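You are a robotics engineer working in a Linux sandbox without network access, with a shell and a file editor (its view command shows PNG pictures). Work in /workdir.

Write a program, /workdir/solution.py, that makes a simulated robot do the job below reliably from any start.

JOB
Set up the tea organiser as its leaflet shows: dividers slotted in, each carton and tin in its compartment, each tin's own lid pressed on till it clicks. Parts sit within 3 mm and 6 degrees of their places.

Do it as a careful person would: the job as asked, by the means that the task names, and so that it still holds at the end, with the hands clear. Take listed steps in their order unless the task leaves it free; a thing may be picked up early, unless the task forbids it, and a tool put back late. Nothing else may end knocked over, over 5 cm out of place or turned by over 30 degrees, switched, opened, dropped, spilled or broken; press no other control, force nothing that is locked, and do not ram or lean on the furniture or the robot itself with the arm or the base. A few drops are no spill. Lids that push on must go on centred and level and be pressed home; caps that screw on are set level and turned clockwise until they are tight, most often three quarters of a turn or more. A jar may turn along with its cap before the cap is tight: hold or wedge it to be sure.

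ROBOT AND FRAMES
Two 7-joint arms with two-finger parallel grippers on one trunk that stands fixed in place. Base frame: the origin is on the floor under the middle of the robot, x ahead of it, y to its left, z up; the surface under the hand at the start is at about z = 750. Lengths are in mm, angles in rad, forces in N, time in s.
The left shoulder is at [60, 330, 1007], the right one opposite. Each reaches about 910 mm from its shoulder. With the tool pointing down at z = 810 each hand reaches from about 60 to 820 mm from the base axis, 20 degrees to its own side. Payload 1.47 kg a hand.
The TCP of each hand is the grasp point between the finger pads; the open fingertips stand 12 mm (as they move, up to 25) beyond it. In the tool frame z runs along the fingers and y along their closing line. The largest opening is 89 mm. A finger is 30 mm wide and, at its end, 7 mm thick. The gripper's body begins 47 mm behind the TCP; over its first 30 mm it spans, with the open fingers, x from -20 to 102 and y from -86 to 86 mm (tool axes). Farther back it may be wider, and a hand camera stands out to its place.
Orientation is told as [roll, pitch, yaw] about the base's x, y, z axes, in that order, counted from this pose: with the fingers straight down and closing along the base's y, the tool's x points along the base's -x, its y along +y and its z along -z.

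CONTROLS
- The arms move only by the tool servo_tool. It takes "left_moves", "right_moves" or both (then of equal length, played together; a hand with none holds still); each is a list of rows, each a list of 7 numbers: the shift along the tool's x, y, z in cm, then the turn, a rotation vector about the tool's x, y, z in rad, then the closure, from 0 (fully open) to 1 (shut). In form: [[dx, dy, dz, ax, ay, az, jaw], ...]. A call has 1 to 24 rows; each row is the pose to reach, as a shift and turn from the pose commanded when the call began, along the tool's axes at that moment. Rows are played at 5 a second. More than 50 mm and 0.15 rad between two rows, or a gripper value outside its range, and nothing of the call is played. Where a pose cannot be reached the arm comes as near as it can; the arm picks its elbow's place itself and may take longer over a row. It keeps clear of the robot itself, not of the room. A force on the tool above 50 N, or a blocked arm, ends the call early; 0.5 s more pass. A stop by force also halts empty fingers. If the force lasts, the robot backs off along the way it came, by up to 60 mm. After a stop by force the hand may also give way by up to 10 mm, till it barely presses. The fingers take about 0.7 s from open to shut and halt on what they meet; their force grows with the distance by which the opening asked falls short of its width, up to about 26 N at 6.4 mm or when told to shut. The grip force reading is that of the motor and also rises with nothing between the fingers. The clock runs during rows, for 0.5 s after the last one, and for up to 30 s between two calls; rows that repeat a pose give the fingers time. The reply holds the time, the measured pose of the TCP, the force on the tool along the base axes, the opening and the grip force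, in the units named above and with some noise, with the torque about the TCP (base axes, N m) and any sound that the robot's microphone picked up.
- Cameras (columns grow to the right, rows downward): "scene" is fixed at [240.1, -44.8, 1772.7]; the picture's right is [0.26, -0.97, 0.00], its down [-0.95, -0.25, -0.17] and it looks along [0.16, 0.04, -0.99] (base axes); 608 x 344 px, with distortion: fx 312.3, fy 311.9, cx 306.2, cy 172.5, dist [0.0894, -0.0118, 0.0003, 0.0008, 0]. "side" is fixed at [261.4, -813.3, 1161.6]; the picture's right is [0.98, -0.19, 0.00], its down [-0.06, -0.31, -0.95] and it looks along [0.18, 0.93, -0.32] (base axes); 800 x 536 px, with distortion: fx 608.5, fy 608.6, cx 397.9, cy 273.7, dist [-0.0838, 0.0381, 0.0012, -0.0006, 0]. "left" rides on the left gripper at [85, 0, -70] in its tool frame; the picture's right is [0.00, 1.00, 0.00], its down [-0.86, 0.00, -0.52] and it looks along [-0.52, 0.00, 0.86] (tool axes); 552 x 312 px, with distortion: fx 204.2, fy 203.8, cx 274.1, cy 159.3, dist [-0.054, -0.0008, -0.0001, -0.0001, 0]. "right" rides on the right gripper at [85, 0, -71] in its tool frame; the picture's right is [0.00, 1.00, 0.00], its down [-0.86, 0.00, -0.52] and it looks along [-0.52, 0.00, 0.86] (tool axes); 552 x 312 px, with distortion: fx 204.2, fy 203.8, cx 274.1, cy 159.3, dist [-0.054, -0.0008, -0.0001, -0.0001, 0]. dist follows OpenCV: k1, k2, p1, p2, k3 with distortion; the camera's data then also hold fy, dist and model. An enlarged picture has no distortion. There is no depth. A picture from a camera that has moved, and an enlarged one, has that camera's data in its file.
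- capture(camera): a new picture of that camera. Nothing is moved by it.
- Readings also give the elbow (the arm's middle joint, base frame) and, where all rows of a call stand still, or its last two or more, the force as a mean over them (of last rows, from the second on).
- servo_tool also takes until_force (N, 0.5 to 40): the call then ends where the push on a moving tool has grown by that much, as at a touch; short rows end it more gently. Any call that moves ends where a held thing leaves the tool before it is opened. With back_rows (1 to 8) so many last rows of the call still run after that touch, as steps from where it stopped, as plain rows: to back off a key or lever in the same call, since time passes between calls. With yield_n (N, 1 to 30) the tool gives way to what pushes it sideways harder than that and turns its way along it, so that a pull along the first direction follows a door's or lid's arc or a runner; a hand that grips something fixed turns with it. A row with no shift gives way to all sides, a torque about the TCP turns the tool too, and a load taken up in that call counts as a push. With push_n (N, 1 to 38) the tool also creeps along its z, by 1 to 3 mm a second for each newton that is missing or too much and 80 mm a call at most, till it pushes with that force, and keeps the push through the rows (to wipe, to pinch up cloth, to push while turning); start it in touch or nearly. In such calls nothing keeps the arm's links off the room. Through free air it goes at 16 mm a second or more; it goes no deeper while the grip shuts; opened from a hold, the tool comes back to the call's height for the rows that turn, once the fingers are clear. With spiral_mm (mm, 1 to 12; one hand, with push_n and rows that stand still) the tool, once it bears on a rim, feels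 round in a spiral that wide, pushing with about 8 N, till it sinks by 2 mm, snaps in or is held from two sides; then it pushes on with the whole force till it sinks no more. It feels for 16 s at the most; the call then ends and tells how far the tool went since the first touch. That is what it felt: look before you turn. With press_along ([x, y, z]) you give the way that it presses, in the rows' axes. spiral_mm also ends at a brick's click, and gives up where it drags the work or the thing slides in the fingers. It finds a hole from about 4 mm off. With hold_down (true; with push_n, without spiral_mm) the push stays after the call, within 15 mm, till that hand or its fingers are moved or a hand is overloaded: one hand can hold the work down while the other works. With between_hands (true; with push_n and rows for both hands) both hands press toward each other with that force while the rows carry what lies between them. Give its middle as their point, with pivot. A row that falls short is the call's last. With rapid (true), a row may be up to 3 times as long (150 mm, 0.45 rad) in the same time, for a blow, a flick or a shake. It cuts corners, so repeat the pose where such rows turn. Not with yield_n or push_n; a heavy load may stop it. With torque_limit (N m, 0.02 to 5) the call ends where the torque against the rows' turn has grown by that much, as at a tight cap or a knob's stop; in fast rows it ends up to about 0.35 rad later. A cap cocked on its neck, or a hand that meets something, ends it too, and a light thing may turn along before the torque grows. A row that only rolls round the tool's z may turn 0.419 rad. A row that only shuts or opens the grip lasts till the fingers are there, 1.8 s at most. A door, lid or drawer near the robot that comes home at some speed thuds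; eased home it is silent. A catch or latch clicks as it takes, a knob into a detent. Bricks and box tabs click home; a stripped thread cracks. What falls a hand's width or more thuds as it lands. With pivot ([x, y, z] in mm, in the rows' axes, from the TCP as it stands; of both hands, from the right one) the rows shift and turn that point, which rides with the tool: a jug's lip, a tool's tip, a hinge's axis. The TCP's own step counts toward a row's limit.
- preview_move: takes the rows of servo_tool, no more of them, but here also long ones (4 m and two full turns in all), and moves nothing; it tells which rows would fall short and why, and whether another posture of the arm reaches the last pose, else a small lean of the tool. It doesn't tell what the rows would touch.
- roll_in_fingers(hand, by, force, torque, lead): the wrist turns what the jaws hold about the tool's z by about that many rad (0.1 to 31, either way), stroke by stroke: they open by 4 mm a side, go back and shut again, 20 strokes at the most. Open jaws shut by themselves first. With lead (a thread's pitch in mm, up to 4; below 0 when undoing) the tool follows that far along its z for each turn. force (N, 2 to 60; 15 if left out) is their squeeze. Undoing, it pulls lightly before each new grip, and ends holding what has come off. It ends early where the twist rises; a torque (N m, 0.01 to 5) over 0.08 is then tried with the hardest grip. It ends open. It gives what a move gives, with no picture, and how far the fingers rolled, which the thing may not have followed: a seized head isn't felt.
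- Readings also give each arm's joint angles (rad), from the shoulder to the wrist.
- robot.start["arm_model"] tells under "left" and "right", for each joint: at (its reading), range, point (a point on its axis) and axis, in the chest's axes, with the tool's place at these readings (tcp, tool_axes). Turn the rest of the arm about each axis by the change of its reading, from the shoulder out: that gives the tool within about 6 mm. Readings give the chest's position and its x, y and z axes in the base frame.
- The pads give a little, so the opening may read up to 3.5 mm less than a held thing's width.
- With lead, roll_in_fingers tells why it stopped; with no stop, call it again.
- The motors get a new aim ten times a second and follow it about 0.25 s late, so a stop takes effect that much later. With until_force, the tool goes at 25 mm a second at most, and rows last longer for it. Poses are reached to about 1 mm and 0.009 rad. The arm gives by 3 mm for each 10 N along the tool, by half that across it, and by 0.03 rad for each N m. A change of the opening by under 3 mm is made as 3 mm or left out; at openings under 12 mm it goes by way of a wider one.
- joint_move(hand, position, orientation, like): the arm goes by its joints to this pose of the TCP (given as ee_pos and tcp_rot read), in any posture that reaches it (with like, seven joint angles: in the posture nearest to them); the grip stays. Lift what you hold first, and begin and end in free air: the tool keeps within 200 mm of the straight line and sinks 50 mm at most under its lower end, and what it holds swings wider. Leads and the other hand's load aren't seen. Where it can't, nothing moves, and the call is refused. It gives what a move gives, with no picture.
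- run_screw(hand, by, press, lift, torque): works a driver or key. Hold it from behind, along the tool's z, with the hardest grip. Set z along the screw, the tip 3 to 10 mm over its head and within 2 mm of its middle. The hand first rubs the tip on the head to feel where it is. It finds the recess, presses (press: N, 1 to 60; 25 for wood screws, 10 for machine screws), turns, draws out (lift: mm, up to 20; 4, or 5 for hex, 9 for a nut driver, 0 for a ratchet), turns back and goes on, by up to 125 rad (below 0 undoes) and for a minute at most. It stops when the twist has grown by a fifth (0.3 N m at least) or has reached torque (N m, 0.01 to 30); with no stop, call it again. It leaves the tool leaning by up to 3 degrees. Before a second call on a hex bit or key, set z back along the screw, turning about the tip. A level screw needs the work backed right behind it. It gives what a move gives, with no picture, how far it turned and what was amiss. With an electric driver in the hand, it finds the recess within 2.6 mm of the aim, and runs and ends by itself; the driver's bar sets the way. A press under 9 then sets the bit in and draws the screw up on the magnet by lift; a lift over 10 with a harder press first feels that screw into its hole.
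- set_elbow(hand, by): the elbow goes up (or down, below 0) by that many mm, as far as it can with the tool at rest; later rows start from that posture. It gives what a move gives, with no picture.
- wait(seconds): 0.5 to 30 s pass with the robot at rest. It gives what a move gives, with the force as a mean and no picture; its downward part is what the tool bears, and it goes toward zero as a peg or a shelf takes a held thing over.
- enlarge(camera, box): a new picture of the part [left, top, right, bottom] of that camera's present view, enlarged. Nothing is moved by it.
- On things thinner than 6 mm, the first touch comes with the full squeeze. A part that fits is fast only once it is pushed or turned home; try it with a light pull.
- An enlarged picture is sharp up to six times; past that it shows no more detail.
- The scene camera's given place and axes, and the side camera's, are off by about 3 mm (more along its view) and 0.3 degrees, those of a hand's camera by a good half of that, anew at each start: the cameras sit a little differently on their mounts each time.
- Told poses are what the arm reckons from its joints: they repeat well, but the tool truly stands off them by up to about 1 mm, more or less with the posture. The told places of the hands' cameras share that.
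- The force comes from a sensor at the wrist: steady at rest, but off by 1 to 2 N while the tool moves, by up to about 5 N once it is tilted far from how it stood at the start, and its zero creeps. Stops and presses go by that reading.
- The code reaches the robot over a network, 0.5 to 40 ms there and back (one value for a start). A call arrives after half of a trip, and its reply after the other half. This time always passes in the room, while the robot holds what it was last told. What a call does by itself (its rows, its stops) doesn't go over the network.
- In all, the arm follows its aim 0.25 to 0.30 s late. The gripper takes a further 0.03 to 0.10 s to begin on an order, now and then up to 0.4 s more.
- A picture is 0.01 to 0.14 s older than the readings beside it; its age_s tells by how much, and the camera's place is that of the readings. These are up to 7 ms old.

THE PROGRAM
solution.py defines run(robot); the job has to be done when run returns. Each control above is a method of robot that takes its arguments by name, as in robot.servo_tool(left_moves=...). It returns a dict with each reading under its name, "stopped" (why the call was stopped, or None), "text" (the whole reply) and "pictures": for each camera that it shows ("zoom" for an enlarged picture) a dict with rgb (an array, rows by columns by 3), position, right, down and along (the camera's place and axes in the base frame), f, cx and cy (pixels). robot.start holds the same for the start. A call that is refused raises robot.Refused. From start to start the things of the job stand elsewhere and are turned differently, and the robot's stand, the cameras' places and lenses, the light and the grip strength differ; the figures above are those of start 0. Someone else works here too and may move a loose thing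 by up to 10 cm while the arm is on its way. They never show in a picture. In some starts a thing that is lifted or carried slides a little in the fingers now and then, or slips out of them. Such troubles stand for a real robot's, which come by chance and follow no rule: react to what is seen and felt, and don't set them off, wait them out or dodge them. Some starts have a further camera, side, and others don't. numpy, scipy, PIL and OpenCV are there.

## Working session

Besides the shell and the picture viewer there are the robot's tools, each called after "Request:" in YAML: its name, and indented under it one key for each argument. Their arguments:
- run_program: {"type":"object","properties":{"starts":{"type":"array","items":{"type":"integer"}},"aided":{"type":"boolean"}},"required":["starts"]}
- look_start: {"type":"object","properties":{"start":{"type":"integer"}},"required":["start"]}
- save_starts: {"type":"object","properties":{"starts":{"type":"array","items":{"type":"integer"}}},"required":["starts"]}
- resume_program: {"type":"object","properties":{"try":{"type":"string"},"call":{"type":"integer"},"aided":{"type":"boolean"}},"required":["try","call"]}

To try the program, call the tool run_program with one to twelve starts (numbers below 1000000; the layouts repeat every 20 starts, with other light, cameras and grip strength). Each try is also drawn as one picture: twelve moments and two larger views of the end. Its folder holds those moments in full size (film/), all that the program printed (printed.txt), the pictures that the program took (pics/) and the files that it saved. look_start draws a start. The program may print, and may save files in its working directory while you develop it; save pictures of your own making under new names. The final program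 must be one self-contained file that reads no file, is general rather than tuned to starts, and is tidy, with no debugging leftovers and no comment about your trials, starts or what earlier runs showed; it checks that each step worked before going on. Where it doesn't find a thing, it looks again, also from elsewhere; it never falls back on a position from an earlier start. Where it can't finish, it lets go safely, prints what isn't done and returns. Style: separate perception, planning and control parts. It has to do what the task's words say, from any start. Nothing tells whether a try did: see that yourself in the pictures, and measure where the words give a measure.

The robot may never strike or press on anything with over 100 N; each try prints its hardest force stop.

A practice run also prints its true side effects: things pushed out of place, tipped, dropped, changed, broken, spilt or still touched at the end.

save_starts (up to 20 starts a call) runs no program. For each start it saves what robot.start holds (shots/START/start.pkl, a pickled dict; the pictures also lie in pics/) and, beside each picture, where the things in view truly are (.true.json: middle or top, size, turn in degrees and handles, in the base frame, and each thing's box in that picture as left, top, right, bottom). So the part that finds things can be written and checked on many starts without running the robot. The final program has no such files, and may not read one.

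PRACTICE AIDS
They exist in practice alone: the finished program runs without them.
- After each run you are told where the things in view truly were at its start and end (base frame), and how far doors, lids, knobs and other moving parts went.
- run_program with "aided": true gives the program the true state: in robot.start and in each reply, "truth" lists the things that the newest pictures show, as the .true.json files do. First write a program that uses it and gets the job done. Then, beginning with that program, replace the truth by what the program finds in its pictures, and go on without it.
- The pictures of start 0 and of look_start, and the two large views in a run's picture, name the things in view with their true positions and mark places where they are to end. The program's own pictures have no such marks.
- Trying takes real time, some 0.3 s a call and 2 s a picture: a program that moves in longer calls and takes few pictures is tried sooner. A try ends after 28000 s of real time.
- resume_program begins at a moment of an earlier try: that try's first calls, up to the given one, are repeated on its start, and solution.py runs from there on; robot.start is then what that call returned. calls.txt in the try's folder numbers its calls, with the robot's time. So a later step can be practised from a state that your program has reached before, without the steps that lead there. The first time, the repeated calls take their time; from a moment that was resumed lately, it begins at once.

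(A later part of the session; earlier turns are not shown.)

View /workdir/runs/042_start70/film.png

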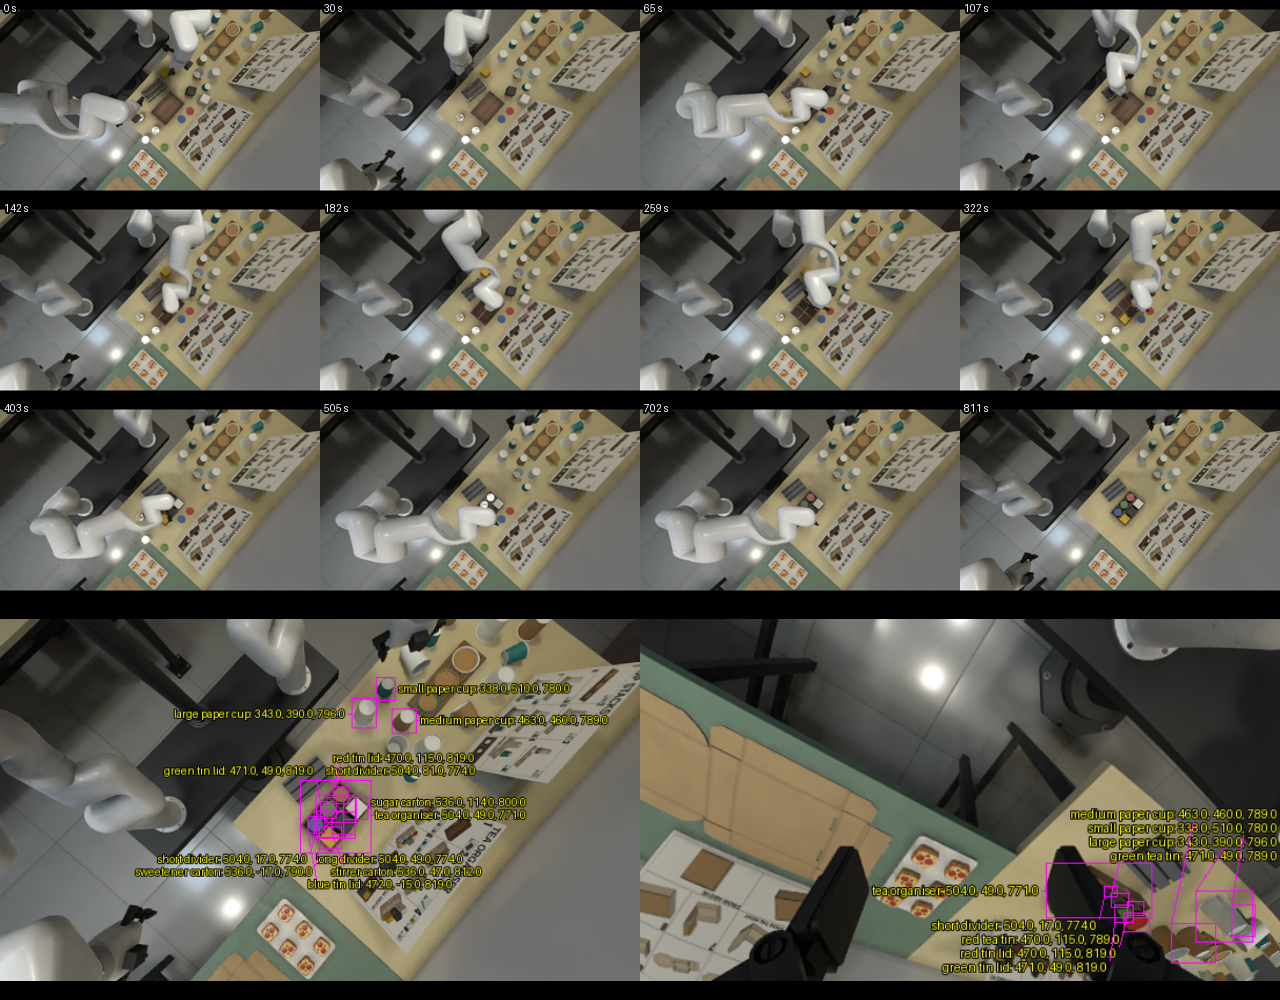

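```bash
cd /workdir && head -5 runs/042_start70/calls.txt | cut -c1-250; grep -n -i "stop\|left the\|snap\|thud" runs/042_start70/calls.txt | cut -c1-200 | head -30; sed -n 430,830p src/c_perception.py
```

```text
1 2.0 s joint_move
2 4.4 s joint_move
3 4.4 s enlarge
4 10.0 s joint_move
5 10.0 s capture
        if merit > best_merit:
            best, best_merit = fit, merit
    return best


def with_leaflet(filled, voxels, feet):
    """The filled voxels, with a wedge in place of the leaflet's board.  It has the largest of the feet."""
    patches, _ = ndimage.label(ndimage.binary_dilation(feet, iterations=2))
    board = feet & (patches == np.bincount(patches.ravel(), feet.ravel()).argmax())
    front_x, front_y = voxels[board.argmax(axis=0), np.arange(board.shape[1]), 0][board.any(axis=0), :2].T
    if len(front_y) < 50:
        return filled
    slant, offset = siegelslopes(front_x, front_y)
    edge = front_y[abs(front_x - offset - slant * front_y) < 8]
    if len(edge) < 50:
        return filled
    x, y, z = np.moveaxis(voxels, -1, 0)
    behind = x - offset - slant * y
    zone = (behind > -25) & (edge[0] - 15 < y) & (y < edge[-1] + 15)
    return np.where(zone, z - TABLE < LEAFLET_SLOPE * behind, filled)


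# ---- Searching for a part that may lie any way up, on anything ---------------------------

class Relief:
    """A map of the greatest height of the obstacles within some distance."""
    CELL = 5.0
    CORNERS = WORK_AREA + [[-250], [250]]

    def __init__(self, obstacles, distance):
        heights = np.full((np.ptp(self.CORNERS, axis=0) / self.CELL + 1).astype(int), TABLE)
        np.maximum.at(heights, self.cells(obstacles), obstacles[:, 2])
        span = np.arange(-(distance // self.CELL), distance // self.CELL + 1) * self.CELL
        disc = np.hypot(span[:, None], span) <= distance + 2
        self.heights = ndimage.maximum_filter(heights, footprint=disc)

    def cells(self, points):
        cells = np.round((np.clip(points[..., :2], *self.CORNERS) - self.CORNERS[0]) / self.CELL).astype(int)
        return cells[..., 0], cells[..., 1]

    def at(self, points):
        return self.heights[self.cells(points)]


class Evidence:
    """What the views say about where a part lies among the rest of the scene."""
    CELL = 2.0

    def __init__(self, part, views, area, scene):
        self.shape, self.views, self.area = part.shape, views, area
        others = scene.known(part)
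        solids = [solid for other in others for solid in other.solids()]
        self.depths = [view.depth([*solids, *view.blockers]) for view in views]
        if part.kind == 'lid':            # it goes over the tins' necks
            solids = scene.solids(part, *scene.of_kind('tin')) + [
                tin.solids()[0] for tin in others if tin.kind == 'tin']
        colours = [part.colour, 'metal'] if part.kind == 'tin' else [part.colour]
        self.votes = [self.vote(view, colours, others, scene.table) for view in views]
        self.corner = area[0] - 100
        self.heights = self.ground(np.array([self.corner, area[1] + 100]), solids, scene)
        length, width, height = part.shape.size
        self.spacing = np.sqrt((length * width + (length + width) * height) / 60)
        points, self.normals = part.shape.skin(self.spacing)
        self.points = points - part.shape.middle
        self.bare = points[:, 2] > (LID_SEAT if part.kind == 'tin' else np.inf)
        self.blur(self.spacing)

    def ground(self, area, solids, scene):
        """A map of the heights on which a part could rest.  It falls away beyond the table,
        and leaves no room where other things stand."""
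        spots = grid(*(np.arange(low, high, self.CELL) for low, high in area.T), [TABLE])[:, :, 0]
        heights = TABLE + 1e5 * (1 - first_hit(solids, spots.mean(axis=(0, 1)) + UP * 1e5, spots))
        taken = ndimage.minimum_filter(Relief(scene.clutter, 10.0).at(spots), 21) > TABLE + 35
        beyond = np.maximum(scene.table.distance(spots) - 45, 0)
        return ndimage.minimum_filter(heights, 2) - beyond + 300 * taken

    @staticmethod
    def vote(view, colours, others, table):
        """Per pixel and colour: 1 for that colour, -1 for the table or a known part, between for all else.
        Beyond the table's top, greys tell nothing: they are the floor's colours too."""
        explained = np.maximum(view.mask('table'), view.mask('mat'))
        for other in others:
            own = view.silhouette(other.solids()) * view.surface(other)
            if other.kind == 'tin':       # its mouth is bare
                own *= 1 - view.silhouette(other.solids()[1:]) * view.mask(other.colour)
            explained = np.maximum(explained, own)
        top = Solid(np.vstack([table.normals, UP, -UP]), np.r_[table.offsets, TABLE, 1 - TABLE])
        on_top = view.silhouette([top])
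        masks = np.dstack([view.mask(colour) * (on_top if colour in GREYS else 1) for colour in colours])
        return masks - 0.1 * (1 - masks) - 0.9 * explained[..., None]

    def blur(self, width):
        middle = np.array([*self.area.mean(axis=0), TABLE])
        self.blurred = [cv2.GaussianBlur(vote, (0, 0), max(0.5, width * view.pixels_per_mm(middle)))
                        for view, vote in zip(self.views, self.votes)]

    def votes_at(self, points, bare=False):
        """For each view, its votes for the points, coloured or bare; 0 for those that it does not show."""
        for view, vote, depth in zip(self.views, self.blurred, self.depths):
            pixels = view.project(points)
            shown = (points - view.camera.p) @ view.camera.R[:, 2] < view.sample(depth, pixels) + 3
            votes = view.sample(vote, pixels).reshape(*shown.shape, -1)
            yield view, np.where(bare, votes[..., -1], votes[..., 0]) * (shown & view.contains(pixels))

    def gaps(self, points):
        """How high the points are over the table or the known part under them."""
        cells = np.round((points[..., :2] - self.corner) / self.CELL).astype(int)
        cells = np.clip(cells, 0, np.array(self.heights.shape) - 1)
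        return points[..., 2] - self.heights[cells[..., 0], cells[..., 1]]

    def merit(self, middles, axes):
        """For each pose: the votes over its outline's area, less for sinking in or floating."""
        points = middles[:, None] + self.points @ axes.transpose(0, 2, 1)
        total = 0.0
        for view, votes in self.votes_at(points, self.bare):
            toward = (unit(view.camera.p - middles)[:, None] @ axes)[:, 0]
            total = total + (votes * np.maximum(toward @ self.normals.T, 0)).sum(axis=1)
        typical = len(self.views) * np.linalg.norm(self.normals, axis=1).sum() / 4
        gaps = self.gaps(points)
        return (total / typical - 0.15 * np.clip(-gaps - 1.5, 0, 10).mean(axis=1)
                - 0.02 * np.maximum(gaps.min(axis=1) - self.spacing / 2, 0))

    def merit_of(self, pose):
        return self.merit((pose @ self.shape.middle)[None], pose.R[None])[0]


def likely_poses(shape, evidence, count):
    """Poses that fit the evidence, found by scattering many and improving the best at random."""
    random = np.random.default_rng(0)
    spots = random.uniform((*evidence.area[0], TABLE), (*evidence.area[1], TABLE + 150), (400, 400, 3))
    backing = sum(votes for _, votes in evidence.votes_at(spots)) - 0.01 * abs(evidence.gaps(spots) - 20)
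    middles = spots.reshape(-1, 3)[np.argsort(-backing.ravel())[:2000]].repeat(10, axis=0)
    stances = Rotation.create_group('O').as_matrix()[random.integers(24, size=len(middles))]
    leans = random.normal(size=middles.shape) * (0.4, 0.4, 0) * random.integers(2, size=(len(middles), 1))
    axes = turn(leans) @ turn(np.outer(random.uniform(0, 2 * np.pi, len(middles)), UP)) @ stances
    merits = np.concatenate(list(map(evidence.merit, np.split(middles, 10), np.split(axes, 10))))
    radius = np.linalg.norm(shape.size) / 2
    for step, keep in ((10.0, 160), (6.0, 100), (3.5, 50), (2.0, 25), (1.0, 12)):
        kept = distinct(shape, middles, axes, merits, keep, 2 * step + 4)
        middles, axes, rows = middles[kept], axes[kept], np.arange(len(kept))
        evidence.blur(max(step / 2, evidence.spacing / 5))
        for _ in range(8):
            moves = random.normal(size=(len(kept), 16, 6)) * step * random.random((len(kept), 16, 1))
            moves[:, 0] = 0
            middles = (middles[:, None] + moves[..., :3]).reshape(-1, 3)
            levers = np.sqrt(radius ** 2 - np.square(shape.size) / 4)
            axes = axes.repeat(16, axis=0) @ turn(moves[..., 3:].reshape(-1, 3) / levers)
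            merits = evidence.merit(middles, axes)
            best = merits.reshape(-1, 16).argmax(axis=1) + 16 * rows
            middles, axes, merits = middles[best], axes[best], merits[best]
    return [Pose(middles[k] - axes[k] @ shape.middle, axes[k])
            for k in distinct(shape, middles, axes, merits, count, 4.0)]


def distinct(shape, middles, axes, merits, count, gap):
    """The indices of the best poses that differ from each other by about the gap."""
    halves = np.array(shape.size) / 2
    spreads = (axes * halves) @ axes.transpose(0, 2, 1)
    features = np.c_[middles, spreads.reshape(-1, 9)]
    merits, kept = merits.copy(), []
    while len(kept) < count and np.isfinite(merits.max()):
        kept.append(merits.argmax())
        merits[np.linalg.norm(features - features[kept[-1]], axis=1) < gap] = -np.inf
    return kept


def mark_contrast(shape, pose, views, solids):
    """How clearly the shape's marks show where the pose puts them."""
    first, second, normals = shape.marks.transpose(1, 0, 2)
    first, second, normals = pose @ first, pose @ second, normals @ pose.R.T
    contrast, total = 0.0, 0.5
    for view in views:
        weights = np.maximum((unit(view.camera.p - first) * normals).sum(axis=1), 0) ** 4
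        weights *= view.sees(first, solids) & view.sees(second, solids)
        colours = [np.log(view.sample(view.rgb, view.project(points)) + 20) for points in (first, second)]
        contrast += weights @ np.linalg.norm(colours[0] - colours[1], axis=1)
        total += weights.sum()
    return contrast / total


def right_way_up(shape, pose, evidence, solids):
    """The pose or its upside-down twin, by what shows of the part; in doubt the more upright one."""
    def likelihood(twin):
        if shape.kind == 'tin':
            return evidence.merit_of(twin)
        if shape.kind == 'closed tin':
            return refine(shape, twin, evidence.views, solids, ANY_WAY).support + 0.03 * twin.R[2, 2]
        return mark_contrast(shape, twin, evidence.views, solids) + 0.1 * twin.R[2, 2]

    return max(pose, pose @ Pose(2 * shape.middle, np.diag([1, -1, -1])), key=likelihood)


def laid_flat(shape, pose, evidence):
    """The pose, turned the shortest way onto a face or its round wall, and set on what is just under it."""
    up = pose.R[2]
    face = max(np.eye(3) if shape.symmetry else (UP, unit(up * (1, 1, 0))), key=lambda face: abs(face @ up))
    hinge = np.cross(pose.R @ face * np.sign(face @ up), UP)
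    axes = turn(unit(hinge) * np.arcsin(np.linalg.norm(hinge))) @ pose.R
    flat = Pose(pose @ shape.middle - axes @ shape.middle, axes)
    gap = evidence.gaps(flat @ shape.points).min()
    return flat.shifted(-UP * gap * (abs(gap) < 8))


def search_any_way(part, views, area, scene, guesses):
    """The best fit of a part in the area, however it lies, or None.  Lying flat is taken as likelier."""
    shape, evidence, solids = part.shape, Evidence(part, views, area, scene), scene.solids(part)
    spans = [np.arange(-reach, reach + 1, 2.0) for reach in (22 if shape.kind == 'divider' else 6, 6, 6)]
    offsets = grid(*spans).reshape(-1, 3)
    options = []
    for pose in [*guesses, *likely_poses(shape, evidence, 5)]:
        pose = right_way_up(shape, pose, evidence, solids)
        pose = refine(shape, pose, views, solids, ANY_WAY, (5.0, 3.5, 2.5, 2.5)).pose
        for start, freedom, odds in ((pose, ANY_WAY, 1.0), (laid_flat(shape, pose, evidence), FLAT, 1.1)):
            start = best_of(shape, [start], offsets @ start.R.T, views, solids, 2.0)
            fit = refine(shape, right_way_up(shape, start, evidence, solids), views, solids, freedom)
            options.append((odds * fit.support * evidence.merit_of(fit.pose), fit))
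    merit, fit = max(options, key=lambda option: option[0])
    gap = (fit.pose @ shape.points)[:, 2].min() - TABLE
    fit.pose = fit.pose.shifted(-UP * gap * (-6.0 < gap < 2.0))
    return fit if merit > 0.1 else None


# ---- Markings ----------------------------------------------------------------------------

def patch_contrast(view, patch, surround, solids):
    """How much each column of points in the patch differs in hue from its column in the surround."""
    points = np.concatenate([patch, surround], axis=1)
    seen = view.sees(points.reshape(-1, 3), solids).reshape(points.shape[:2]).all(axis=1)
    tones = view.sample(view.cached('raw', view.raw_tone), view.project(points))[..., :2]
    inside, outside = np.split(tones, [patch.shape[1]], axis=1)
    return np.linalg.norm(inside.mean(axis=1) - outside.mean(axis=1), axis=1), seen


def plate_contrast(pose, views, solids):
    """How clearly a name plate stands out on the organiser's front wall; 0 if none sees that wall."""
    patch = grid(np.arange(-20, 21, 4.0), [-70.8], [14, 21, 28]).reshape(1, -1, 3)
    surround = grid([-70, -60, -50, 50, 60, 70], [-70.8], [14, 21, 28]).reshape(1, -1, 3)
    contrasts = [0.0]
    for view in views:
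        ray = pose.inverse() @ view.camera.p - patch[0].mean(axis=0)
        contrast, seen = patch_contrast(view, pose @ patch, pose @ surround, solids)
        if seen[0] and -ray[1] > 0.15 * np.linalg.norm(ray):
            contrasts.append(contrast[0])
    return max(contrasts)


def read_label(pose, views, solids):
    """The likeliest yaw at which a tin's label is its front, and whether the views settle it."""
    count = 240
    outward = circle(1, 0, count)
    evidence = np.zeros(count)
    for view, bands in product(views, ([(26.5, 27.5), (19, 21)], [(44.5, 45.5), (51, 53)])):
        patch, surround = (pose.p + 26.0 * outward[:, None] + np.outer(levels, UP) for levels in bands)
        toward = (view.camera.p - pose.p) * (1, 1, 0)
        contrast, seen = patch_contrast(view, patch, surround, solids)
        facing = outward @ toward > 0.72 * np.linalg.norm(toward)
        evidence += (ramp(contrast, 0.08, 0.2) - 0.5) * (seen & facing)
    angles = np.arange(count) * 2 * np.pi / count
    scores = (abs(wrap(angles[:, None] - angles)) < LABEL_SPAN) @ evidence
    middle = np.angle(np.exp(1j * angles[scores > scores.max() - 0.7]).sum())
    rivals = abs(wrap(angles - middle)) > 0.12
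    return middle + np.pi / 2, scores.max() > scores[rivals].max() + 2.5


# ---- The scene ---------------------------------------------------------------------------

class Scene:
    """What is known of the table: the kit's parts, and the tops of whatever else stands about."""

    def __init__(self):
        self.organiser = Part('organiser', organiser_shape(), 'walnut')
        self.stand = Part('stand', stand_shape(), 'black')
        self.steps = leaflet_steps(self.organiser)
        self.parts = [self.organiser, self.stand, *(part for step in self.steps for part in step)]
        self.table = None         # the space over the table top, as a solid
        self.clutter = np.zeros((0, 3))

    def of_kind(self, *kinds):
        return [part for kind in kinds for part in self.parts if part.kind == kind]

    def known(self, *without):
        return [part for part in self.parts if part.pose and part not in without]

    def solids(self, *without):
        return [solid for part in self.known(*without) for solid in part.solids(-0.25)]

    def obstacles(self, *without):
        return np.vstack([self.clutter, *(part.pose @ part.shape.points for part in self.known(*without))])

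    def move(self, part, pose):
        """Gives the part a new pose, and so all that rests in it."""
        for rider in self.parts:
            if rider.holder is part:
                self.move(rider, pose @ (part.pose.inverse() @ rider.pose))
        part.pose = pose

    @staticmethod
    def close(lid):
        """Once a lid has clicked, it is but a piece of its tin."""
        lid.home.shape = closed_tin_shape()
        lid.pose, lid.holder, lid.doubted = None, None, False

    def sight(self, part, views):
        """Looks for an upright part close to where it should be.  Returns whether it is there.
        Shade and glare may hide a colour; on the bare table a whole outline is proof enough."""
        solids = self.solids(part)
        fit = locate(part.shape, part.pose, views, solids, 8.0, 16 / part.shape.size[0])
        coloured = part.kind not in ('lid', 'carton') or colour_share(part, fit.pose, views, solids) > 0.2
        outlined = part.holder is None and fit.support > 0.9
        if fit.support < 0.55 or fit.count < 20 or not (coloured or outlined):
            return False
        if part.kind != 'divider' or part.holder is not part.home:      # else its grooves tell its place
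            self.move(part, fit.pose.levelled(part.pose.p[2]))
        return True

    def find(self, part, views, area=WORK_AREA):
        """Searches the area for a part that stands on the table."""
        riders = [other for other in self.parts if other.holder is part]
        fit = search(part, views, area, self.solids(part, *riders), self.table)
        if fit is None or fit.support < 0.5:
            return False
        yaw = fit.pose.yaw
        if part.pose and part.shape.symmetry:
            yaw = part.pose.yaw + wrap(yaw - part.pose.yaw, part.shape.symmetry)
        self.move(part, Pose.level(*fit.pose.p[:2], TABLE, yaw))
        return True

    def refind(self, part, views, area, least_support=0.52):
        """Finds a part that may have been moved, alone or with its holder, or that may have fallen."""
        if part.home is None:
            return self.sight(part, views) or self.find(part, views, area)
        base = part.holder and (part.holder.holder or part.holder)
        if base and self.refind(base, views, area) and self.sight(part, views):
            return True
        self.sight(self.organiser, views)
        seat = part.home.pose @ part.place
        fit = search_any_way(part, views, area, self, [part.pose, seat])
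        if fit is None or fit.support < least_support:
            return False
        part.pose, part.holder, part.label_read = fit.pose, None, False
        if part.at_home(2.5 if part.kind in ('divider', 'lid') else 7.0, 0.2):
            part.pose = seat if part.kind == 'divider' else fit.pose.levelled(seat.p[2])
            part.holder = part.home
        return True

    def recheck(self, parts, views, area):
        """Brings up to date those of the parts that stand on the table in the area."""
        for part in parts:
            inside = ((area[0] < part.pose.p[:2]) & (part.pose.p[:2] < area[1])).all()
            if inside and part.holder is None and part.upright and not self.sight(part, views):
                self.find(part, views, area)

    def find_dividers(self, views):
        """Tells which of the stand's three slots holds the long divider."""
        long, *short = self.of_kind('divider')
        slots = [self.stand.pose @ Pose((0, k * STAND_PITCH, STAND_FLOOR)) for k in (-1, 0, 1)]
        slots.sort(key=lambda slot: np.linalg.norm(slot.p - self.organiser.pose.p))
        supports = [refine(long.shape, slot, views, self.solids(long, *short)).support for slot in slots]
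        slots.insert(0, slots.pop(int(np.argmax(supports))))
        for divider, slot in zip([long, *short], slots):
            divider.pose, divider.holder = slot, self.stand

    def find_front(self, views):
        """Turns the organiser's frame so that its front is the wall with the name plate."""
        poses = [self.organiser.pose @ Pose.level(0, 0, 0, yaw) for yaw in (0, np.pi)]
        contrasts = [plate_contrast(pose, views, self.solids()) for pose in poses]
        self.organiser.pose = poses[int(np.argmax(contrasts))]
        return max(contrasts) > max(0.12, 2 * min(contrasts))

    def find_table(self, views):
        """Outlines the table top, as far as it lies in the work area."""
        xs, ys = (np.arange(low - 60, high + 60, 5.0) for low, high in WORK_AREA.T)
        masks = [view.mask('table') for view in views]
        share = plan_view(views, masks, [0 * mask for mask in masks], xs, ys, TABLE)
        patches, _ = ndimage.label(ndimage.binary_opening(share > 0.65, iterations=2))
        sizes = np.bincount(patches.ravel())
        sides = ConvexHull(grid(xs, ys)[(patches > 0) & (sizes[patches] > 0.05 * sizes[1:].max())]).equations
        self.table = Solid(sides * (1, 1, 0), -sides[:, 2])

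    def map_clutter(self, views):
        """Marks the space over the table through which hardly any view shows the table."""
        cell, layer = 5.0, 13.0
        voxels = grid(*(np.arange(low, high + 60, cell) for low, high in WORK_AREA.T),
                      TABLE + np.arange(0, 105, layer))
        bare, count = np.zeros((2, *voxels.shape[:3]))
        for view in views:
            pixels = view.project(voxels)
            known = view.silhouette([solid for part in self.known() for solid in part.solids(4.0)])
            telling = view.clear(pixels) & (view.sample(known, pixels) < 0.5)
            bare += telling * view.sample(np.maximum(view.mask('table'), view.mask('mat')), pixels)
            count += telling
        filled = bare < 0.3 * count
        inland = self.table.distance(voxels[:, :, 0]) < -15
        feet = ndimage.binary_opening(filled[:, :, 1] & inland, iterations=2)
        filled &= ndimage.binary_dilation(feet, iterations=2)[..., None]
        filled = with_leaflet(np.maximum.accumulate(filled[..., ::-1], axis=2)[..., ::-1], voxels, feet)
        self.clutter = voxels[filled & ~ndimage.binary_erosion(filled)] + UP * layer / 2
```

```bash
cd /workdir && awk '{printf "%s:%d%s ", $1,$2,substr($4,1,1)} END{print ""}' runs/042_start70/calls.txt | cut -d' ' -f215-540 | fold -w 200; ls runs/042_start70/pics | tail -12; cat runs/042_start70/pics/$(ls runs/042_start70/pics | grep json | tail -1); cat src/e_control.py
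```

```text
215:315e 216:317s 217:320s 218:321s 219:323s 220:324s 221:324e 222:324e 223:326j 224:326e 225:327s 226:330s 227:330e 228:331s 229:333s 230:334s 231:340s 232:340e 233:340e 234:341s 235:344s 236:344e 23
7:344e 238:346s 239:349s 240:350s 241:351s 242:353s 243:353e 244:353e 245:354s 246:356j 247:356e 248:359j 249:359e 250:362j 251:362e 252:367j 253:373j 254:373e 255:379j 256:379e 257:382j 258:382e 259:
383s 260:388s 261:388e 262:390s 263:391s 264:397s 265:397e 266:397e 267:398s 268:402s 269:402e 270:403e 271:405s 272:407s 273:409s 274:410s 275:411s 276:411e 277:411e 278:414j 279:414e 280:416j 281:41
6e 282:422j 283:422e 284:423s 285:428s 286:428e 287:429s 288:431s 289:436s 290:441s 291:441e 292:441e 293:444s 294:444e 295:444e 296:446s 297:446e 298:448s 299:450s 300:452s 301:453s 302:454s 303:454e
 304:455e 305:457j 306:457e 307:461j 308:461e 309:462s 310:467s 311:467e 312:468s 313:469s 314:471s 315:472s 316:477s 317:481s 318:481e 319:481e 320:483s 321:485s 322:485e 323:485e 324:487s 325:490s 3
26:491s 327:492s 328:494s 329:494e 330:494e 331:495s 332:498j 333:498e 334:501j 335:501e 336:505j 337:505e 338:508j 339:508e 340:510s 341:516s 342:516e 343:518s 344:519s 345:520s 346:526s 347:528s 348
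:528e 349:528e 350:528e 351:530s 352:530e 353:531s 354:531e 355:536s 356:538s 357:540s 358:542s 359:542e 360:542e 361:543e 362:544s 363:544e 364:549s 365:551s 366:553s 367:554s 368:555s 369:556s 370:5
57s 371:559s 372:562s 373:563s 374:565s 375:565e 376:565e 377:568j 378:571j 379:571e 380:571e 381:574j 382:574e 383:575s 384:582s 385:582e 386:583s 387:584s 388:586s 389:591s 390:591e 391:591e 392:591
e 393:597s 394:598s 395:601s 396:602s 397:603s 398:604s 399:605s 400:607s 401:609s 402:611s 403:612s 404:612e 405:612e 406:614j 407:614e 408:616s 409:623s 410:623e 411:624s 412:625s 413:627s 414:632s 
415:632e 416:632e 417:632e 418:634s 419:634e 420:635s 421:635e 422:640s 423:642s 424:644s 425:645s 426:646s 427:648s 428:649s 429:650s 430:653s 431:654s 432:656s 433:656e 434:656e 435:657s 436:660j 43
7:660e 438:663j 439:663e 440:666j 441:666e 442:671j 443:671e 444:671e 445:672s 446:675j 447:675e 448:678j 449:678e 450:681j 451:681e 452:689j 453:691j 454:691e 455:692e 456:693s 457:696j 458:696e 459:
699j 460:699e 461:702j 462:702e 463:709j 464:712j 465:712e 466:712e 467:713s 468:718s 469:718e 470:719s 471:720s 472:722s 473:723s 474:724s 475:725s 476:726s 477:729s 478:730s 479:731s 480:732s 481:73
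2e 482:733e 483:736j 484:740j 485:740e 486:740e 487:741s 488:746s 489:746e 490:747s 491:749s 492:750s 493:751s 494:754s 495:755s 496:756s 497:757s 498:757e 499:757e 500:758s 501:761j 502:761e 503:764j
 504:764e 505:768j 506:768e 507:773j 508:775j 509:775e 510:776e 511:777s 512:781s 513:781e 514:782s 515:784s 516:785s 517:787s 518:788s 519:789s 520:790s 521:792s 522:793s 523:795s 524:796s 525:796e 5
26:796e 527:797s 528:800j 529:800e 530:803j 531:803e 532:806j 533:806e 534:810j 
561_zoom.json
561_zoom.png
573_zoom.json
573_zoom.png
574_zoom.json
574_zoom.png
577_zoom.json
577_zoom.png
579_zoom.json
579_zoom.png
581_zoom.json
581_zoom.png
{"position": [500.9, 186.6, 1039.0], "right": [0.9986, 0.0533, -0.0023], "down": [0.0467, -0.8526, 0.5206], "along": [0.0259, -0.52, -0.8538], "f": 416.9, "cx": 278.4, "cy": 216.8, "age_s": 0.053}from d_planning import *
# ======================================================================================
# Control
# ======================================================================================

ROWS_PER_SECOND, MAX_ROWS = 5, 24
ROW_UNITS = np.array([0.1, 0.1, 0.1, 1, 1, 1])            # rows tell shifts in cm
EMPTY_PACE, LOADED_PACE = (210.0, 0.7), (75.0, 0.45)      # mm/s and rad/s


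class Setback(Exception):
    """A move did not work as planned."""


class Hand:
    """One arm with its gripper and camera."""

    def __init__(self, robot, name):
        self.robot, self.name = robot, name
        self.arm = Arm(1 if name == 'left' else -1)
        self.clicked = False                       # whether a click was heard while it moved
        self.read(robot.start)
        self.zero = self.wrench
        self.aim = self.pose                       # the commanded pose, which the rows count from
        self.opening = FULL_OPENING
        self.part, self.load = None, None          # the part that it took, and its pose in the tool frame
        self.least_width = 0.0                     # any less between the fingers, and the part is gone
        self.parked = False
        self.correction = np.zeros(6)
        self.table_tone = None
        self.start_view = View(robot.start['pictures'][name])
        self.mount = self.pose.inverse() @ self.start_view.told

    # ---- Sensing ------------------------------------------------------------------------

    def read(self, reply):
        def value(key):
            return np.array(reply[f'{self.name}_{key}'], float)

        axes = Rotation.from_euler('xyz', value('tcp_rot')).as_matrix() @ POINTING_DOWN
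        self.pose, self.width = Pose(value('ee_pos'), axes), float(value('grip_width'))
        self.wrench = np.r_[value('contact_force'), value('moment')]
        self.clicked |= 'snap' in reply.get('text', '')

    def feel(self):
        """The force and the torque on the tool at rest, as a mean, counted from the last tare."""
        readings = []
        for _ in range(3):
            self.read(self.robot.wait(seconds=0.5))
            readings.append(self.wrench)
        self.check_load()
        return np.mean(readings, axis=0) - self.zero

    def tare(self):
        self.zero = self.zero + self.feel()

    @property
    def holding(self):
        return self.part is not None and self.width > self.least_width

    def check_load(self):
        if self.part and not self.holding:
            raise Setback('it slipped out of the fingers')

    def near(self, pose, tolerance=2.0):
        return np.abs(pose.twist_to(self.pose) * [1, 1, 1, 100, 100, 100]).max() < tolerance

    def bulk(self):
        """Points all through the hand and over what it holds, in the tool frame."""
        points = hand_points(self.width)
        return np.vstack([points, self.load @ self.part.shape.points]) if self.part else points

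    def look(self, points=None, at_load=False):
        """A picture from the hand's camera; with points, enlarged around them."""
        if points is None:
            picture = self.robot.capture(camera=self.name)['pictures'][self.name]
        else:
            box = frame_around(self.start_view, self.start_view.project(points, self.pose @ self.mount))
            picture = self.robot.enlarge(camera=self.name, box=box)['pictures']['zoom']
        boxes = hand_boxes(self.width, camera=False, fingers=not (at_load and self.part.kind == 'divider'))
        blockers = [Solid.box(*box).placed(self.pose, 1.0) for box in boxes]
        if self.part and not at_load:
            blockers += [solid.placed(self.pose @ self.load, 0.7) for solid in self.part.shape.solids]
        return View(picture, self.pose @ self.mount, self.correction, blockers, self.table_tone)

    # ---- Moving through free air --------------------------------------------------------

    def follow(self, poses, speed=None, **options):
        """Goes straight from pose to pose, as far as it reaches.  Returns whether a force stopped it."""
        pace = LOADED_PACE if self.part else EMPTY_PACE
        waypoints, last = [], self.aim
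        for pose in poses:
            twist = last.twist_to(pose)
            seconds = max(np.linalg.norm(twist[:3]) / (speed or pace[0]), np.linalg.norm(twist[3:]) / pace[1])
            count = int(seconds * ROWS_PER_SECOND) + 1
            waypoints += [last.nudged(twist * k / count) for k in range(1, count + 1)]
            last = pose
        closure = float(np.clip(1 - self.opening / FULL_OPENING, 0, 1))
        self.parked = False
        while waypoints:
            batch, waypoints = waypoints[:MAX_ROWS], waypoints[MAX_ROWS:]
            rows = [[*map(float, self.aim.twist_to(pose) * ROW_UNITS), closure] for pose in batch]
            try:
                reply = self.robot.servo_tool(**{f'{self.name}_moves': rows}, **options)
            except self.robot.Refused as refusal:
                raise Setback(f'the {self.name} arm refused a move') from refusal
            self.read(reply)
            short = reply['stopped'] or 'out of reach' in reply['text']
            self.aim = self.pose if short else batch[-1]
            if 'left the tool' in (reply['stopped'] or ''):
                self.least_width = np.inf
            self.check_load()
            if short:
                return bool(reply['stopped'])
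        return False

    def move(self, *poses):
        if self.follow([*poses, poses[-1]]):
            raise Setback(f'the {self.name} arm met something')

    def rise(self, height):
        if self.aim.p[2] < height - 1:
            self.move(self.aim.at_height(height))

    def swing_to(self, pose):
        """Goes to the pose by the joints.  Returns whether there was a way."""
        angles = Rotation.from_matrix(pose.R @ POINTING_DOWN).as_euler('xyz')
        try:
            self.read(self.robot.joint_move(hand=self.name, position=pose.p.tolist(),
                                            orientation=angles.tolist(), like=self.arm.posture(pose)))
        except self.robot.Refused:
            return False
        self.aim, self.parked = pose if self.near(pose) else self.pose, False
        self.check_load()
        return True

    def safe_height(self, pose):
        """The height from which the hand may go by the joints, when it is turned like the pose."""
        return HIGH + max(0.0, -(self.bulk() @ pose.R[2]).min() - 26)

    def travel(self, goal):
        """Goes over everything on the table to the pose, or to a safe height above it."""
        self.rise(self.safe_height(self.aim))
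        goal = goal.at_height(max(goal.p[2], self.safe_height(goal)))
        if not self.swing_to(goal):
            self.move(*self.arm.route(self.aim, goal, self.safe_height))

    def carry(self, goal, scene):
        """Takes the load to above the pose, no higher than what stands under its way calls for."""
        route = self.arm.route(self.aim, goal, carrying_height(scene, self.bulk()))
        self.move(route[0], *route)
        if not self.near(route[-1]):
            self.travel(route[-1])
            self.move(route[-1])
        if not self.near(route[-1], 10.0):
            raise Setback(f'the {self.name} hand does not get there')

    def park(self):
        if not self.parked:
            self.travel(self.arm.pose_at(self.arm.rest, self.arm.spin(self.aim)))
        self.parked = True

    def steer(self, misfit, tolerance, lever=60.0):
        """Corrects the pose till misfit(), a twist, leaves all within lever of the TCP within tolerance.
        The arm ignores small steps, so each correction backs off first in what is to change."""
        tries = np.zeros(2)
        while True:
            error = misfit()
            turned = (abs(error[3:]) - (0.012, 0.012, 0)).max()
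            off = np.array([abs(error[:3] * (1, 1, 0.3)).max(), lever * turned])
            needed = off >= tolerance * (1 + tries / 12)
            if not needed.any():
                return
            if tries.max() >= 10:
                raise Setback(f'the {self.name} hand does not come to its aim')
            gains = needed * np.where(off > 1.0, 1.0, np.maximum(1 / (tries + 1.5), 0.35))
            tries += needed
            goal = self.aim.nudged(error * np.repeat(gains, 3))
            self.move(goal.nudged(np.array([0, 0, -5.0 * needed[0], 0, 0, 0.04 * needed[1]])), goal)

    # ---- Moving into touch --------------------------------------------------------------

    def lower(self, height, speed=None, force=4.0):
        """Goes straight down to the height, or till it touches.  Returns whether it touched."""
        return self.follow([self.aim.at_height(height)], speed, until_force=force)

    def sink(self, height):
        """Goes slowly down to about the height, past light touches that give way.
        Where the load binds, the tool turns about the load's middle the way that the torque drives it."""
        self.tare()
        pivot = Pose(self.load @ self.part.shape.middle)
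        for _ in range(8):
            before = self.pose.p[2]
            self.lower(height - 2.0, 7)
            if self.pose.p[2] < height + 2.0:
                return
            torque = self.feel()[3:] @ self.pose.R[:, 1]
            if abs(torque) > 0.07:
                self.move(self.aim @ pivot @ Pose(R=turn([0, 0.02 * np.sign(torque), 0])) @ pivot.inverse())
            elif self.pose.p[2] > before - 0.7:
                return

    def lift_free(self):
        """Lifts the load a little, and sets it back if more comes up with it.  Returns whether it is free."""
        start = self.aim
        self.move(start.shifted(8 * UP))
        free = self.feel()[2] > -1.5
        if not free:
            self.move(start)
        return free

    def push(self, force):
        """Presses down with the force and lets up again.  Under load the arm springs away from its
        shoulder, which would drag the work along, so it aims toward the shoulder by as much."""
        outward = turn(UP * self.arm.bearing(self.aim.p))[:, 0]
        self.follow([self.aim.shifted(-30 * (UP + 0.3 * outward))], 12, until_force=force)

    # ---- Gripping -----------------------------------------------------------------------

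    def set_opening(self, opening):
        self.opening = float(np.clip(opening, 0, FULL_OPENING))
        self.follow([self.aim] * 2)

    def grasp(self, part, pose, plan):
        """Comes along the tool's axis at the part, which is at the pose, and closes on it."""
        goal, start = pose @ plan.grip, self.aim
        self.steer(lambda: self.pose.twist_to(goal) * (1, 1, 0, 1, 1, 1), 0.6)
        left = self.pose.twist_to(goal)[2]
        touched = self.follow([self.aim.backed(-left)], until_force=4.0)
        if self.pose.twist_to(goal)[2] > 3.0:
            self.move(start)
            raise Setback('the fingers did not get to it')
        if touched:
            self.move(self.aim.backed(0.8))
        load = self.pose.inverse() @ pose
        self.set_opening(0)
        if not -3.5 < self.width - plan.width < 2.5 or self.width < 1.0:
            self.set_opening(plan.opening)
            self.move(start)
            raise Setback('the fingers did not close on it')
        self.part, self.load, self.least_width = part, load, self.width / 2

    def release(self, width, gap=RELEASE_GAP):
        """Opens the fingers by the gap beyond the width.  Returns where the part then should be."""
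        pose = self.pose @ self.load
        self.part, self.load = None, None
        self.set_opening(max(width + 2 * gap, 14))
        return pose
```

```bash
cd /workdir && cat > tools/probe_truth.py <<'EOF'
import numpy as np
def run(robot):
    T=robot.capture(camera='scene')['truth']
    o=[t for t in T if t['name']=='tea organiser'][0];a=np.radians(o['yaw']);R=np.array([[np.cos(a),np.sin(a)],[-np.sin(a),np.cos(a)]])
    print('org',o['centre'],o['yaw'])
    for t in T:
        if 'tin' in t['name']: print(t['name'],(R@(np.array(t['centre'])-o['centre'])[:2]).round(1),t['centre'][2],t['yaw'],t['tilt'])
EOF
cp tools/probe_truth.py solution.py; cat src/b_models.py
```

```text
from a_geometry import *
# ======================================================================================
# Models: the kit, the leaflet's plan and the hand
# ======================================================================================

TABLE = 750.0
FLOOR, RIM = 6.0, 42.0        # heights of the organiser's floor and rim
PITCH = 65.0                  # from one compartment to the next
STAND_FLOOR, STAND_PITCH = 4.0, 35.0
DIVIDER_TOP = 4.82            # how wide a divider's top looks, between its rounded edges
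NOTCH = 7.0                   # how wide a divider's notch looks
LID_SEAT = 59.0               # height of a lid's lower edge on its tin
LEAFLET_SLOPE = 2.0           # the leaflet's board leans back at least so far: rise over run
LABEL_SPAN = 1.15             # a tin's label reaches so far to either side of the tin's front


@dataclass(eq=False)
class Shape:
    """A part's form.  Its origin is the middle of its underside, z is up, -y is its front."""
    kind: str
    size: tuple
    solids: list
    edges: np.ndarray
    symmetry: float           # the least turn that leaves the form as it was; 0 if it is round
    barrel: tuple = None      # radius, bottom and top of a tin's round wall
    marks: np.ndarray = None  # rows of two points and a normal: unlike spots that tell up from down
    top_run: float = None     # of a divider: from one end to where its top breaks off past the middle

    @property
    def middle(self):
        return UP * self.size[2] / 2

    def outline(self, eye):
        """The edges that a picture taken from the eye (in the part's frame) can show."""
        if self.barrel is None:
            return self.edges
        radius, bottom, top = self.barrel
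        spread = np.arccos(radius / max(np.hypot(*eye[:2]), radius))
        sides = []
        for angle in np.arctan2(eye[1], eye[0]) + np.array([-spread, spread]):
            x, y = radius * np.cos(angle), radius * np.sin(angle)
            sides.append(line_edge((x, y, bottom), (x, y, top), 3.0))
        return np.vstack([self.edges, *sides])

    @cached_property
    def points(self):
        """Points all over the part: on its edges, its tops and its outer walls."""
        spans = (np.linspace(-size / 2, size / 2, int(size / 5) + 2) for size in self.size[:2])
        spots, hull = grid(*spans, [0.0]).reshape(-1, 3), self.skin(6.0)[0]
        points = [self.edges[:, :3]]
        for solid in self.solids:
            top = spots + UP * solid.offsets[solid.normals[:, 2].argmax()]
            points += [top[solid.distance(top) < 0.1], hull[solid.distance(hull) < 1.5]]
        return np.vstack(points)

    def skin(self, spacing):
        """Points all over the part's hull, and their normals scaled by the area that each stands for."""
        size = np.array(self.size)
        counts = np.maximum(np.round(size / spacing), 1)
        points, normals = [], []
        for axis, side in product(range(3), (-1, 1)):
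            spans = [(np.arange(count) + 0.5) / count - 0.5 for count in counts]
            spans[axis] = [side / 2]
            face = grid(*spans).reshape(-1, 3) * size
            points.append(face)
            area = size.prod() / size[axis] / len(face)
            normals.append(np.tile(side * area * np.eye(3)[axis], (len(face), 1)))
        points, normals = np.vstack(points), np.vstack(normals)
        if not self.symmetry:
            outward = unit(points[:, :2])
            points[:, :2] = outward * abs(points[:, :2]).max(axis=1, keepdims=True)
            normals[:, :2] = outward * abs(normals[:, :2]).max(axis=1, keepdims=True)
        return points + self.middle, normals

    def corners(self, margin=0.0):
        length, width, height = self.size
        return np.vstack([rectangle(length / 2 + margin, width / 2 + margin, z) for z in (0, height)])


def marks_around(first, second, normal, count):
    """Marks given for the part's front, repeated at count places around it."""
    rows = np.stack(np.broadcast_arrays(first, second, normal), axis=-2).reshape(-1, 3, 3)
    return np.vstack([rows @ turn(UP * 2 * np.pi * k / count).T for k in range(count)])


def organiser_shape():
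    outer, inner, half_groove, depth = np.array([103, 70.5]), np.array([95, 62.5]), 3.1, 3.7
    solids = [Solid.box((*-outer, 0), (*outer, FLOOR))]
    edges = [box_edges(*outer, RIM)]
    for quarter in range(4):
        wall = Pose.level(0, 0, 0, quarter * np.pi / 2)
        face, half = np.roll(inner, quarter)
        solids.append(Solid.box((face, -half - 8, 0), (face + 8, half + 8, RIM)).placed(wall))
        grooves = [-PITCH / 2, PITCH / 2] if quarter % 2 else [0.0]
        stops = [-half, *(g + side * half_groove for g in grooves for side in (-1, 1)), half]
        lines = [((face, a, RIM), (face, b, RIM)) for a, b in zip(stops[::2], stops[1::2])]
        for y in stops[1:-1]:
            lines += [((face, y, RIM), (face + depth, y, RIM)), ((face, y, 18), (face, y, RIM))]
        edges += [line_edge(wall @ a, wall @ b) for a, b in lines]
    return Shape('organiser', (*2 * outer, RIM), solids, np.vstack(edges), np.pi)


def block_shape(kind, length, width, height):
    solid = Solid.box((-length / 2, -width / 2, 0), (length / 2, width / 2, height))
    edges = box_edges(length / 2, width / 2, height, 4.0)
    return Shape(kind, (length, width, height), [solid], edges, np.pi / (2 if length == width else 1))


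def stand_shape():
    shape = block_shape('stand', 160.0, 96.0, 15.0)
    stops = [-48.0, *(k * STAND_PITCH + side * 3.3 for k in (-1, 0, 1) for side in (-1, 1)), 48.0]
    shape.solids = [Solid.box((-80, -48, 0), (80, 48, STAND_FLOOR)),
                    *(Solid.box((-80, a, 0), (80, b, 15)) for a, b in zip(stops[::2], stops[1::2]))]
    return shape


def carton_shape(height):
    """The lettering near a carton's top tells its top from its bottom."""
    shape = block_shape('carton', 52.0, 52.0, height)
    letters = grid(np.arange(-20, 19, 1.5), [-26], np.array([0.81, 0.83, 0.85]) * height)
    shape.marks = marks_around(letters, letters + (1.8, 0, 0), (0, -1, 0), 4)
    return shape


def squeezed(shape, direction, width):
    """A carton as it is between fingers that close along the direction."""
    size = list(shape.size)
    size[int(np.argmax(np.abs(direction)))] = width
    return block_shape(shape.kind, *size)


def divider_shape(length, notches, notch_heights, top_run):
    shape = block_shape('divider', length, 5.0, 36.0)
    shape.top_run = top_run
    ends = [line_edge((x, -1.8, 36), (x, 1.8, 36), 0.7) for x in (-length / 2, length / 2)]
    shape.edges = np.vstack([shape.edges, *ends])
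    gaps = grid(notches, [-2.5], notch_heights)
    shape.marks = marks_around(gaps, gaps + (8, 0, 0), (0, -1, 0), 2)
    return shape


def tin_shape():
    solids = [Solid.cylinder(26.0, 0, 58.5), Solid.cylinder(24.8, 58.5, 65.0)]
    rings = ((26.0, 0), (26.0, 58.5), (24.85, 64.9), (23.9, 66.0), (22.3, 66.0))
    edges = np.vstack([circle_edge(*ring) for ring in rings])
    return Shape('tin', (52.0, 52.0, 66.0), solids, edges, 0.0, (26.0, 0, 58.5))


def lid_shape():
    edges = np.vstack([circle_edge(*ring) for ring in ((27.0, 0.3), (26.25, 9.4), (24.9, 11.2))])
    hollow = marks_around((0, -24.5, 3), (0, -15, 9.5), (0, 0.5, -0.85), 24)
    return Shape('lid', (55.0, 55.0, 11.0), [Solid.cylinder(26.2, 0, 9.6)], edges, 0.0, None, hollow)


def closed_tin_shape():
    tin, lid, seat = tin_shape(), lid_shape(), Pose(UP * LID_SEAT)
    solids = [tin.solids[0], lid.solids[0].placed(seat)]
    edges = np.vstack([circle_edge(26.0, 0), lid.edges + np.r_[seat.p, 0, 0, 0]])
    return Shape('closed tin', (55.0, 55.0, 70.0), solids, edges, 0.0, tin.barrel)


@dataclass(eq=False)
class Part:
    name: str
    shape: Shape
    colour: str
    home: 'Part' = None       # the part that the leaflet puts it in or on
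    place: Pose = None        # where, in that part's frame
    holder: 'Part' = None     # the part that it now sits in or on, if any
    pose: Pose = None         # where it was last seen, in the base frame; None while it is held
    doubted: bool = False     # whether it has to be looked for
    label_read: bool = False  # of a tin: whether its pose tells where its label faces
    hemmed_in: bool = False   # whether its neighbours leave no room to set it straight

    @property
    def kind(self):
        return self.shape.kind

    @property
    def label_unknown(self):
        return self.shape.barrel is not None and not self.label_read

    @property
    def upright(self):
        return self.pose.R[2, 2] > np.cos(0.07)

    def at_home(self, shift, angle):
        """Whether it is upright and within the shift and the angle of its place."""
        twist = (self.home.pose @ self.place).twist_to(self.pose)
        turned = wrap(twist[5], self.shape.symmetry) if self.shape.symmetry else twist[5] * self.label_read
        return self.upright and np.linalg.norm(twist[:3]) < shift and abs(turned) < angle

    @property
    def done(self):
        if self.kind == 'lid':
            return self.home.kind == 'closed tin'
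        limits = (2.7, 0.09) if self.hemmed_in else (2.0, 0.07)
        return not (self.doubted or self.label_unknown) and self.holder is self.home and self.at_home(*limits)

    def solids(self, margin=0.0):
        return [solid.placed(self.pose, margin) for solid in self.shape.solids]


def leaflet_steps(organiser):
    """The leaflet's steps, each a list of parts.  The tins' row is the one by the name plate."""
    def cell(column, row, yaw=0.0):
        return Pose.level(column * PITCH, row * PITCH / 2, FLOOR, yaw)

    long_shape = divider_shape(196.0, [-PITCH / 2, PITCH / 2], [24, 27, 30, 33], (196 + PITCH - NOTCH) / 2)
    short_shape = divider_shape(131.0, [0], [3, 6, 9, 12], 131.0)
    long = [Part('long divider', long_shape, 'pine', organiser, cell(0, 0))]
    short = [Part(f'{name} short divider', short_shape, 'pine', organiser, cell(column, 0, np.pi / 2))
             for name, column in (('left', -0.5), ('right', 0.5))]
    fillings = ('sweetener', 'yellow', 68.0, 1), ('sugar', 'white', 88.0, -1), ('stirrer', 'black', 112.0, 0)
    cartons = [Part(f'{name} carton', carton_shape(height), colour, organiser, cell(column, 1))
               for name, colour, height, column in fillings]
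    tins = [Part(f'{colour} tin', tin_shape(), colour, organiser, cell(column, -1))
            for colour, column in (('green', 0), ('red', -1), ('blue', 1))]
    lids = [Part(f'{tin.colour} lid', lid_shape(), tin.colour, tin, Pose(UP * LID_SEAT)) for tin in tins]
    return [long, short, cartons, tins, lids]


FULL_OPENING = 89.0
POINTING_DOWN = np.diag([-1.0, 1.0, -1.0])


def tool_pose(x, y, z, yaw):
    """The tool pointing down.  At yaw 0 its camera is on the robot's side."""
    return Pose((x, y, z), turn(UP * yaw) @ POINTING_DOWN)


def fingertip(opening):
    """How far the fingertips stand beyond the TCP: the fingers swing on 55 mm links."""
    return np.sqrt(55.0 ** 2 - (opening / 2 - 9.0) ** 2) - 29.5


def hand_boxes(opening, camera=True, fingers=True):
    """The hand's bulk as boxes (low and high corner) in the tool frame."""
    pad, tip = opening / 2, fingertip(opening)
    boxes = [((-21, -52, -83), (28, 52, -47)), ((-56, -52, -200), (38, 52, -82))]
    if camera:
        boxes += [((73, -16, -100), (111, 16, -65)), ((38, -8, -135), (75, 8, -85))]
    finger = [((-15.7, pad, tip - 40), (15.7, pad + 7, tip)),
              ((-8, pad, tip - 40), (8, pad + 13.5, tip - 9.5)),
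              ((-14, pad - 4, -50), (14, pad + 17.5, tip - 39))]
    finger += [((-8, 0, -82), (8, pad + 25.5 + 8 * k, tip - 44 - 7.5 * k)) for k in range(4)]
    for (x0, y0, z0), (x1, y1, z1) in finger * fingers:
        boxes += [((x0, y0, z0), (x1, y1, z1)), ((x0, -y1, z0), (x1, -y0, z1))]
    return np.array(boxes, float)


def hand_points(opening):
    """Points all through the hand, in the tool frame."""
    blocks = [grid(*(np.linspace(low, high, int((high - low) / 9) + 2) for low, high in box.T))
              for box in hand_boxes(opening)]
    return np.vstack([block.reshape(-1, 3) for block in blocks])
```

Request:
resume_program:
  try: "042_start70"
  call: 441
  aided: true

```text
start 70: the program ran to its end; ended at 666 s after 1 calls; force stops 0; side effects: none; picture: runs/044_start70/film.png
truly, at the start (base frame, mm): tea organiser middle [503.0, 50.0, 771.0], turned -90.0 degrees; long divider middle [381.0, 78.0, 772.0], turned -99.0 degrees; short divider middle [312.0, 89.0, 772.0], turned -99.0 degrees; short divider middle [347.0, 83.0, 772.0], turned -99.0 degrees; red tea tin middle [406.0, -118.0, 783.0], turned 38.0 degrees; green tea tin middle [541.0, -114.0, 783.0], turned -104.0 degrees; blue tea tin middle [531.0, -202.0, 783.0], turned 140.0 degrees; sugar carton middle [645.0, 257.0, 794.0], turned 103.0 degrees; stirrer carton middle [545.0, 235.0, 806.0], turned -66.0 degrees; sweetener carton middle [329.0, 227.0, 784.0], turned -179.0 degrees; red tin lid middle [637.0, 140.0, 755.0], turned -92.0 degrees; green tin lid middle [668.0, -169.0, 755.0], turned -110.0 degrees; blue tin lid middle [630.0, 58.0, 755.0], turned 71.0 degrees; large paper cup middle [343.0, 390.0, 796.0], turned -43.0 degrees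; medium paper cup middle [503.0, 365.0, 789.0], turned -70.0 degrees; divider stand middle [347.0, 83.0, 757.0], turned -99.0 degrees
truly, at the end (base frame, mm): tea organiser middle [504.0, 49.0, 771.0], turned -90.0 degrees; long divider middle [504.0, 49.0, 774.0], turned -90.0 degrees; short divider middle [504.0, 17.0, 774.0], turned -180.0 degrees; short divider middle [504.0, 81.0, 774.0], turned 180.0 degrees; red tea tin middle [472.0, 115.0, 789.0], turned -88.0 degrees; green tea tin middle [471.0, 52.0, 789.0], turned -91.0 degrees; blue tea tin middle [471.0, -15.0, 789.0], turned -87.0 degrees; sugar carton middle [536.0, 114.0, 800.0], turned 90.0 degrees; stirrer carton middle [536.0, 47.0, 812.0], turned -89.0 degrees; sweetener carton middle [536.0, -17.0, 790.0], turned 180.0 degrees; red tin lid middle [472.0, 115.0, 819.0], turned -92.0 degrees; green tin lid middle [471.0, 52.0, 819.0], turned -81.0 degrees; blue tin lid middle [471.0, -15.0, 819.0], turned 117.0 degrees; divider stand middle [347.0, 83.0, 757.0], turned -99.0 degrees; tea organiser leaflet middle [798.0, 104.0, 883.0], turned -88.0 degrees; pizza box right front ear middle [568.0, -541.0, 751.0], turned to -0.0 degrees (shut 90.0, open 0.0)
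truly, parts that move: pizza box right front ear turns from 90 (shut) to 0 (open) degrees: -0 at the start, -0 to -0 on the way, -0 at the end
org [504.0, 49.0, 771.0] -90.0
red tea tin [-66. -32.] 789.0 -88.0 0
green tea tin [ -3. -33.] 789.0 -91.0 0
blue tea tin [ 64. -33.] 789.0 -87.0 0
red tin lid [-66. -32.] 819.0 -92.0 0
green tin lid [ -3. -33.] 819.0 -81.0 0
blue tin lid [ 64. -33.] 819.0 117.0 0
```

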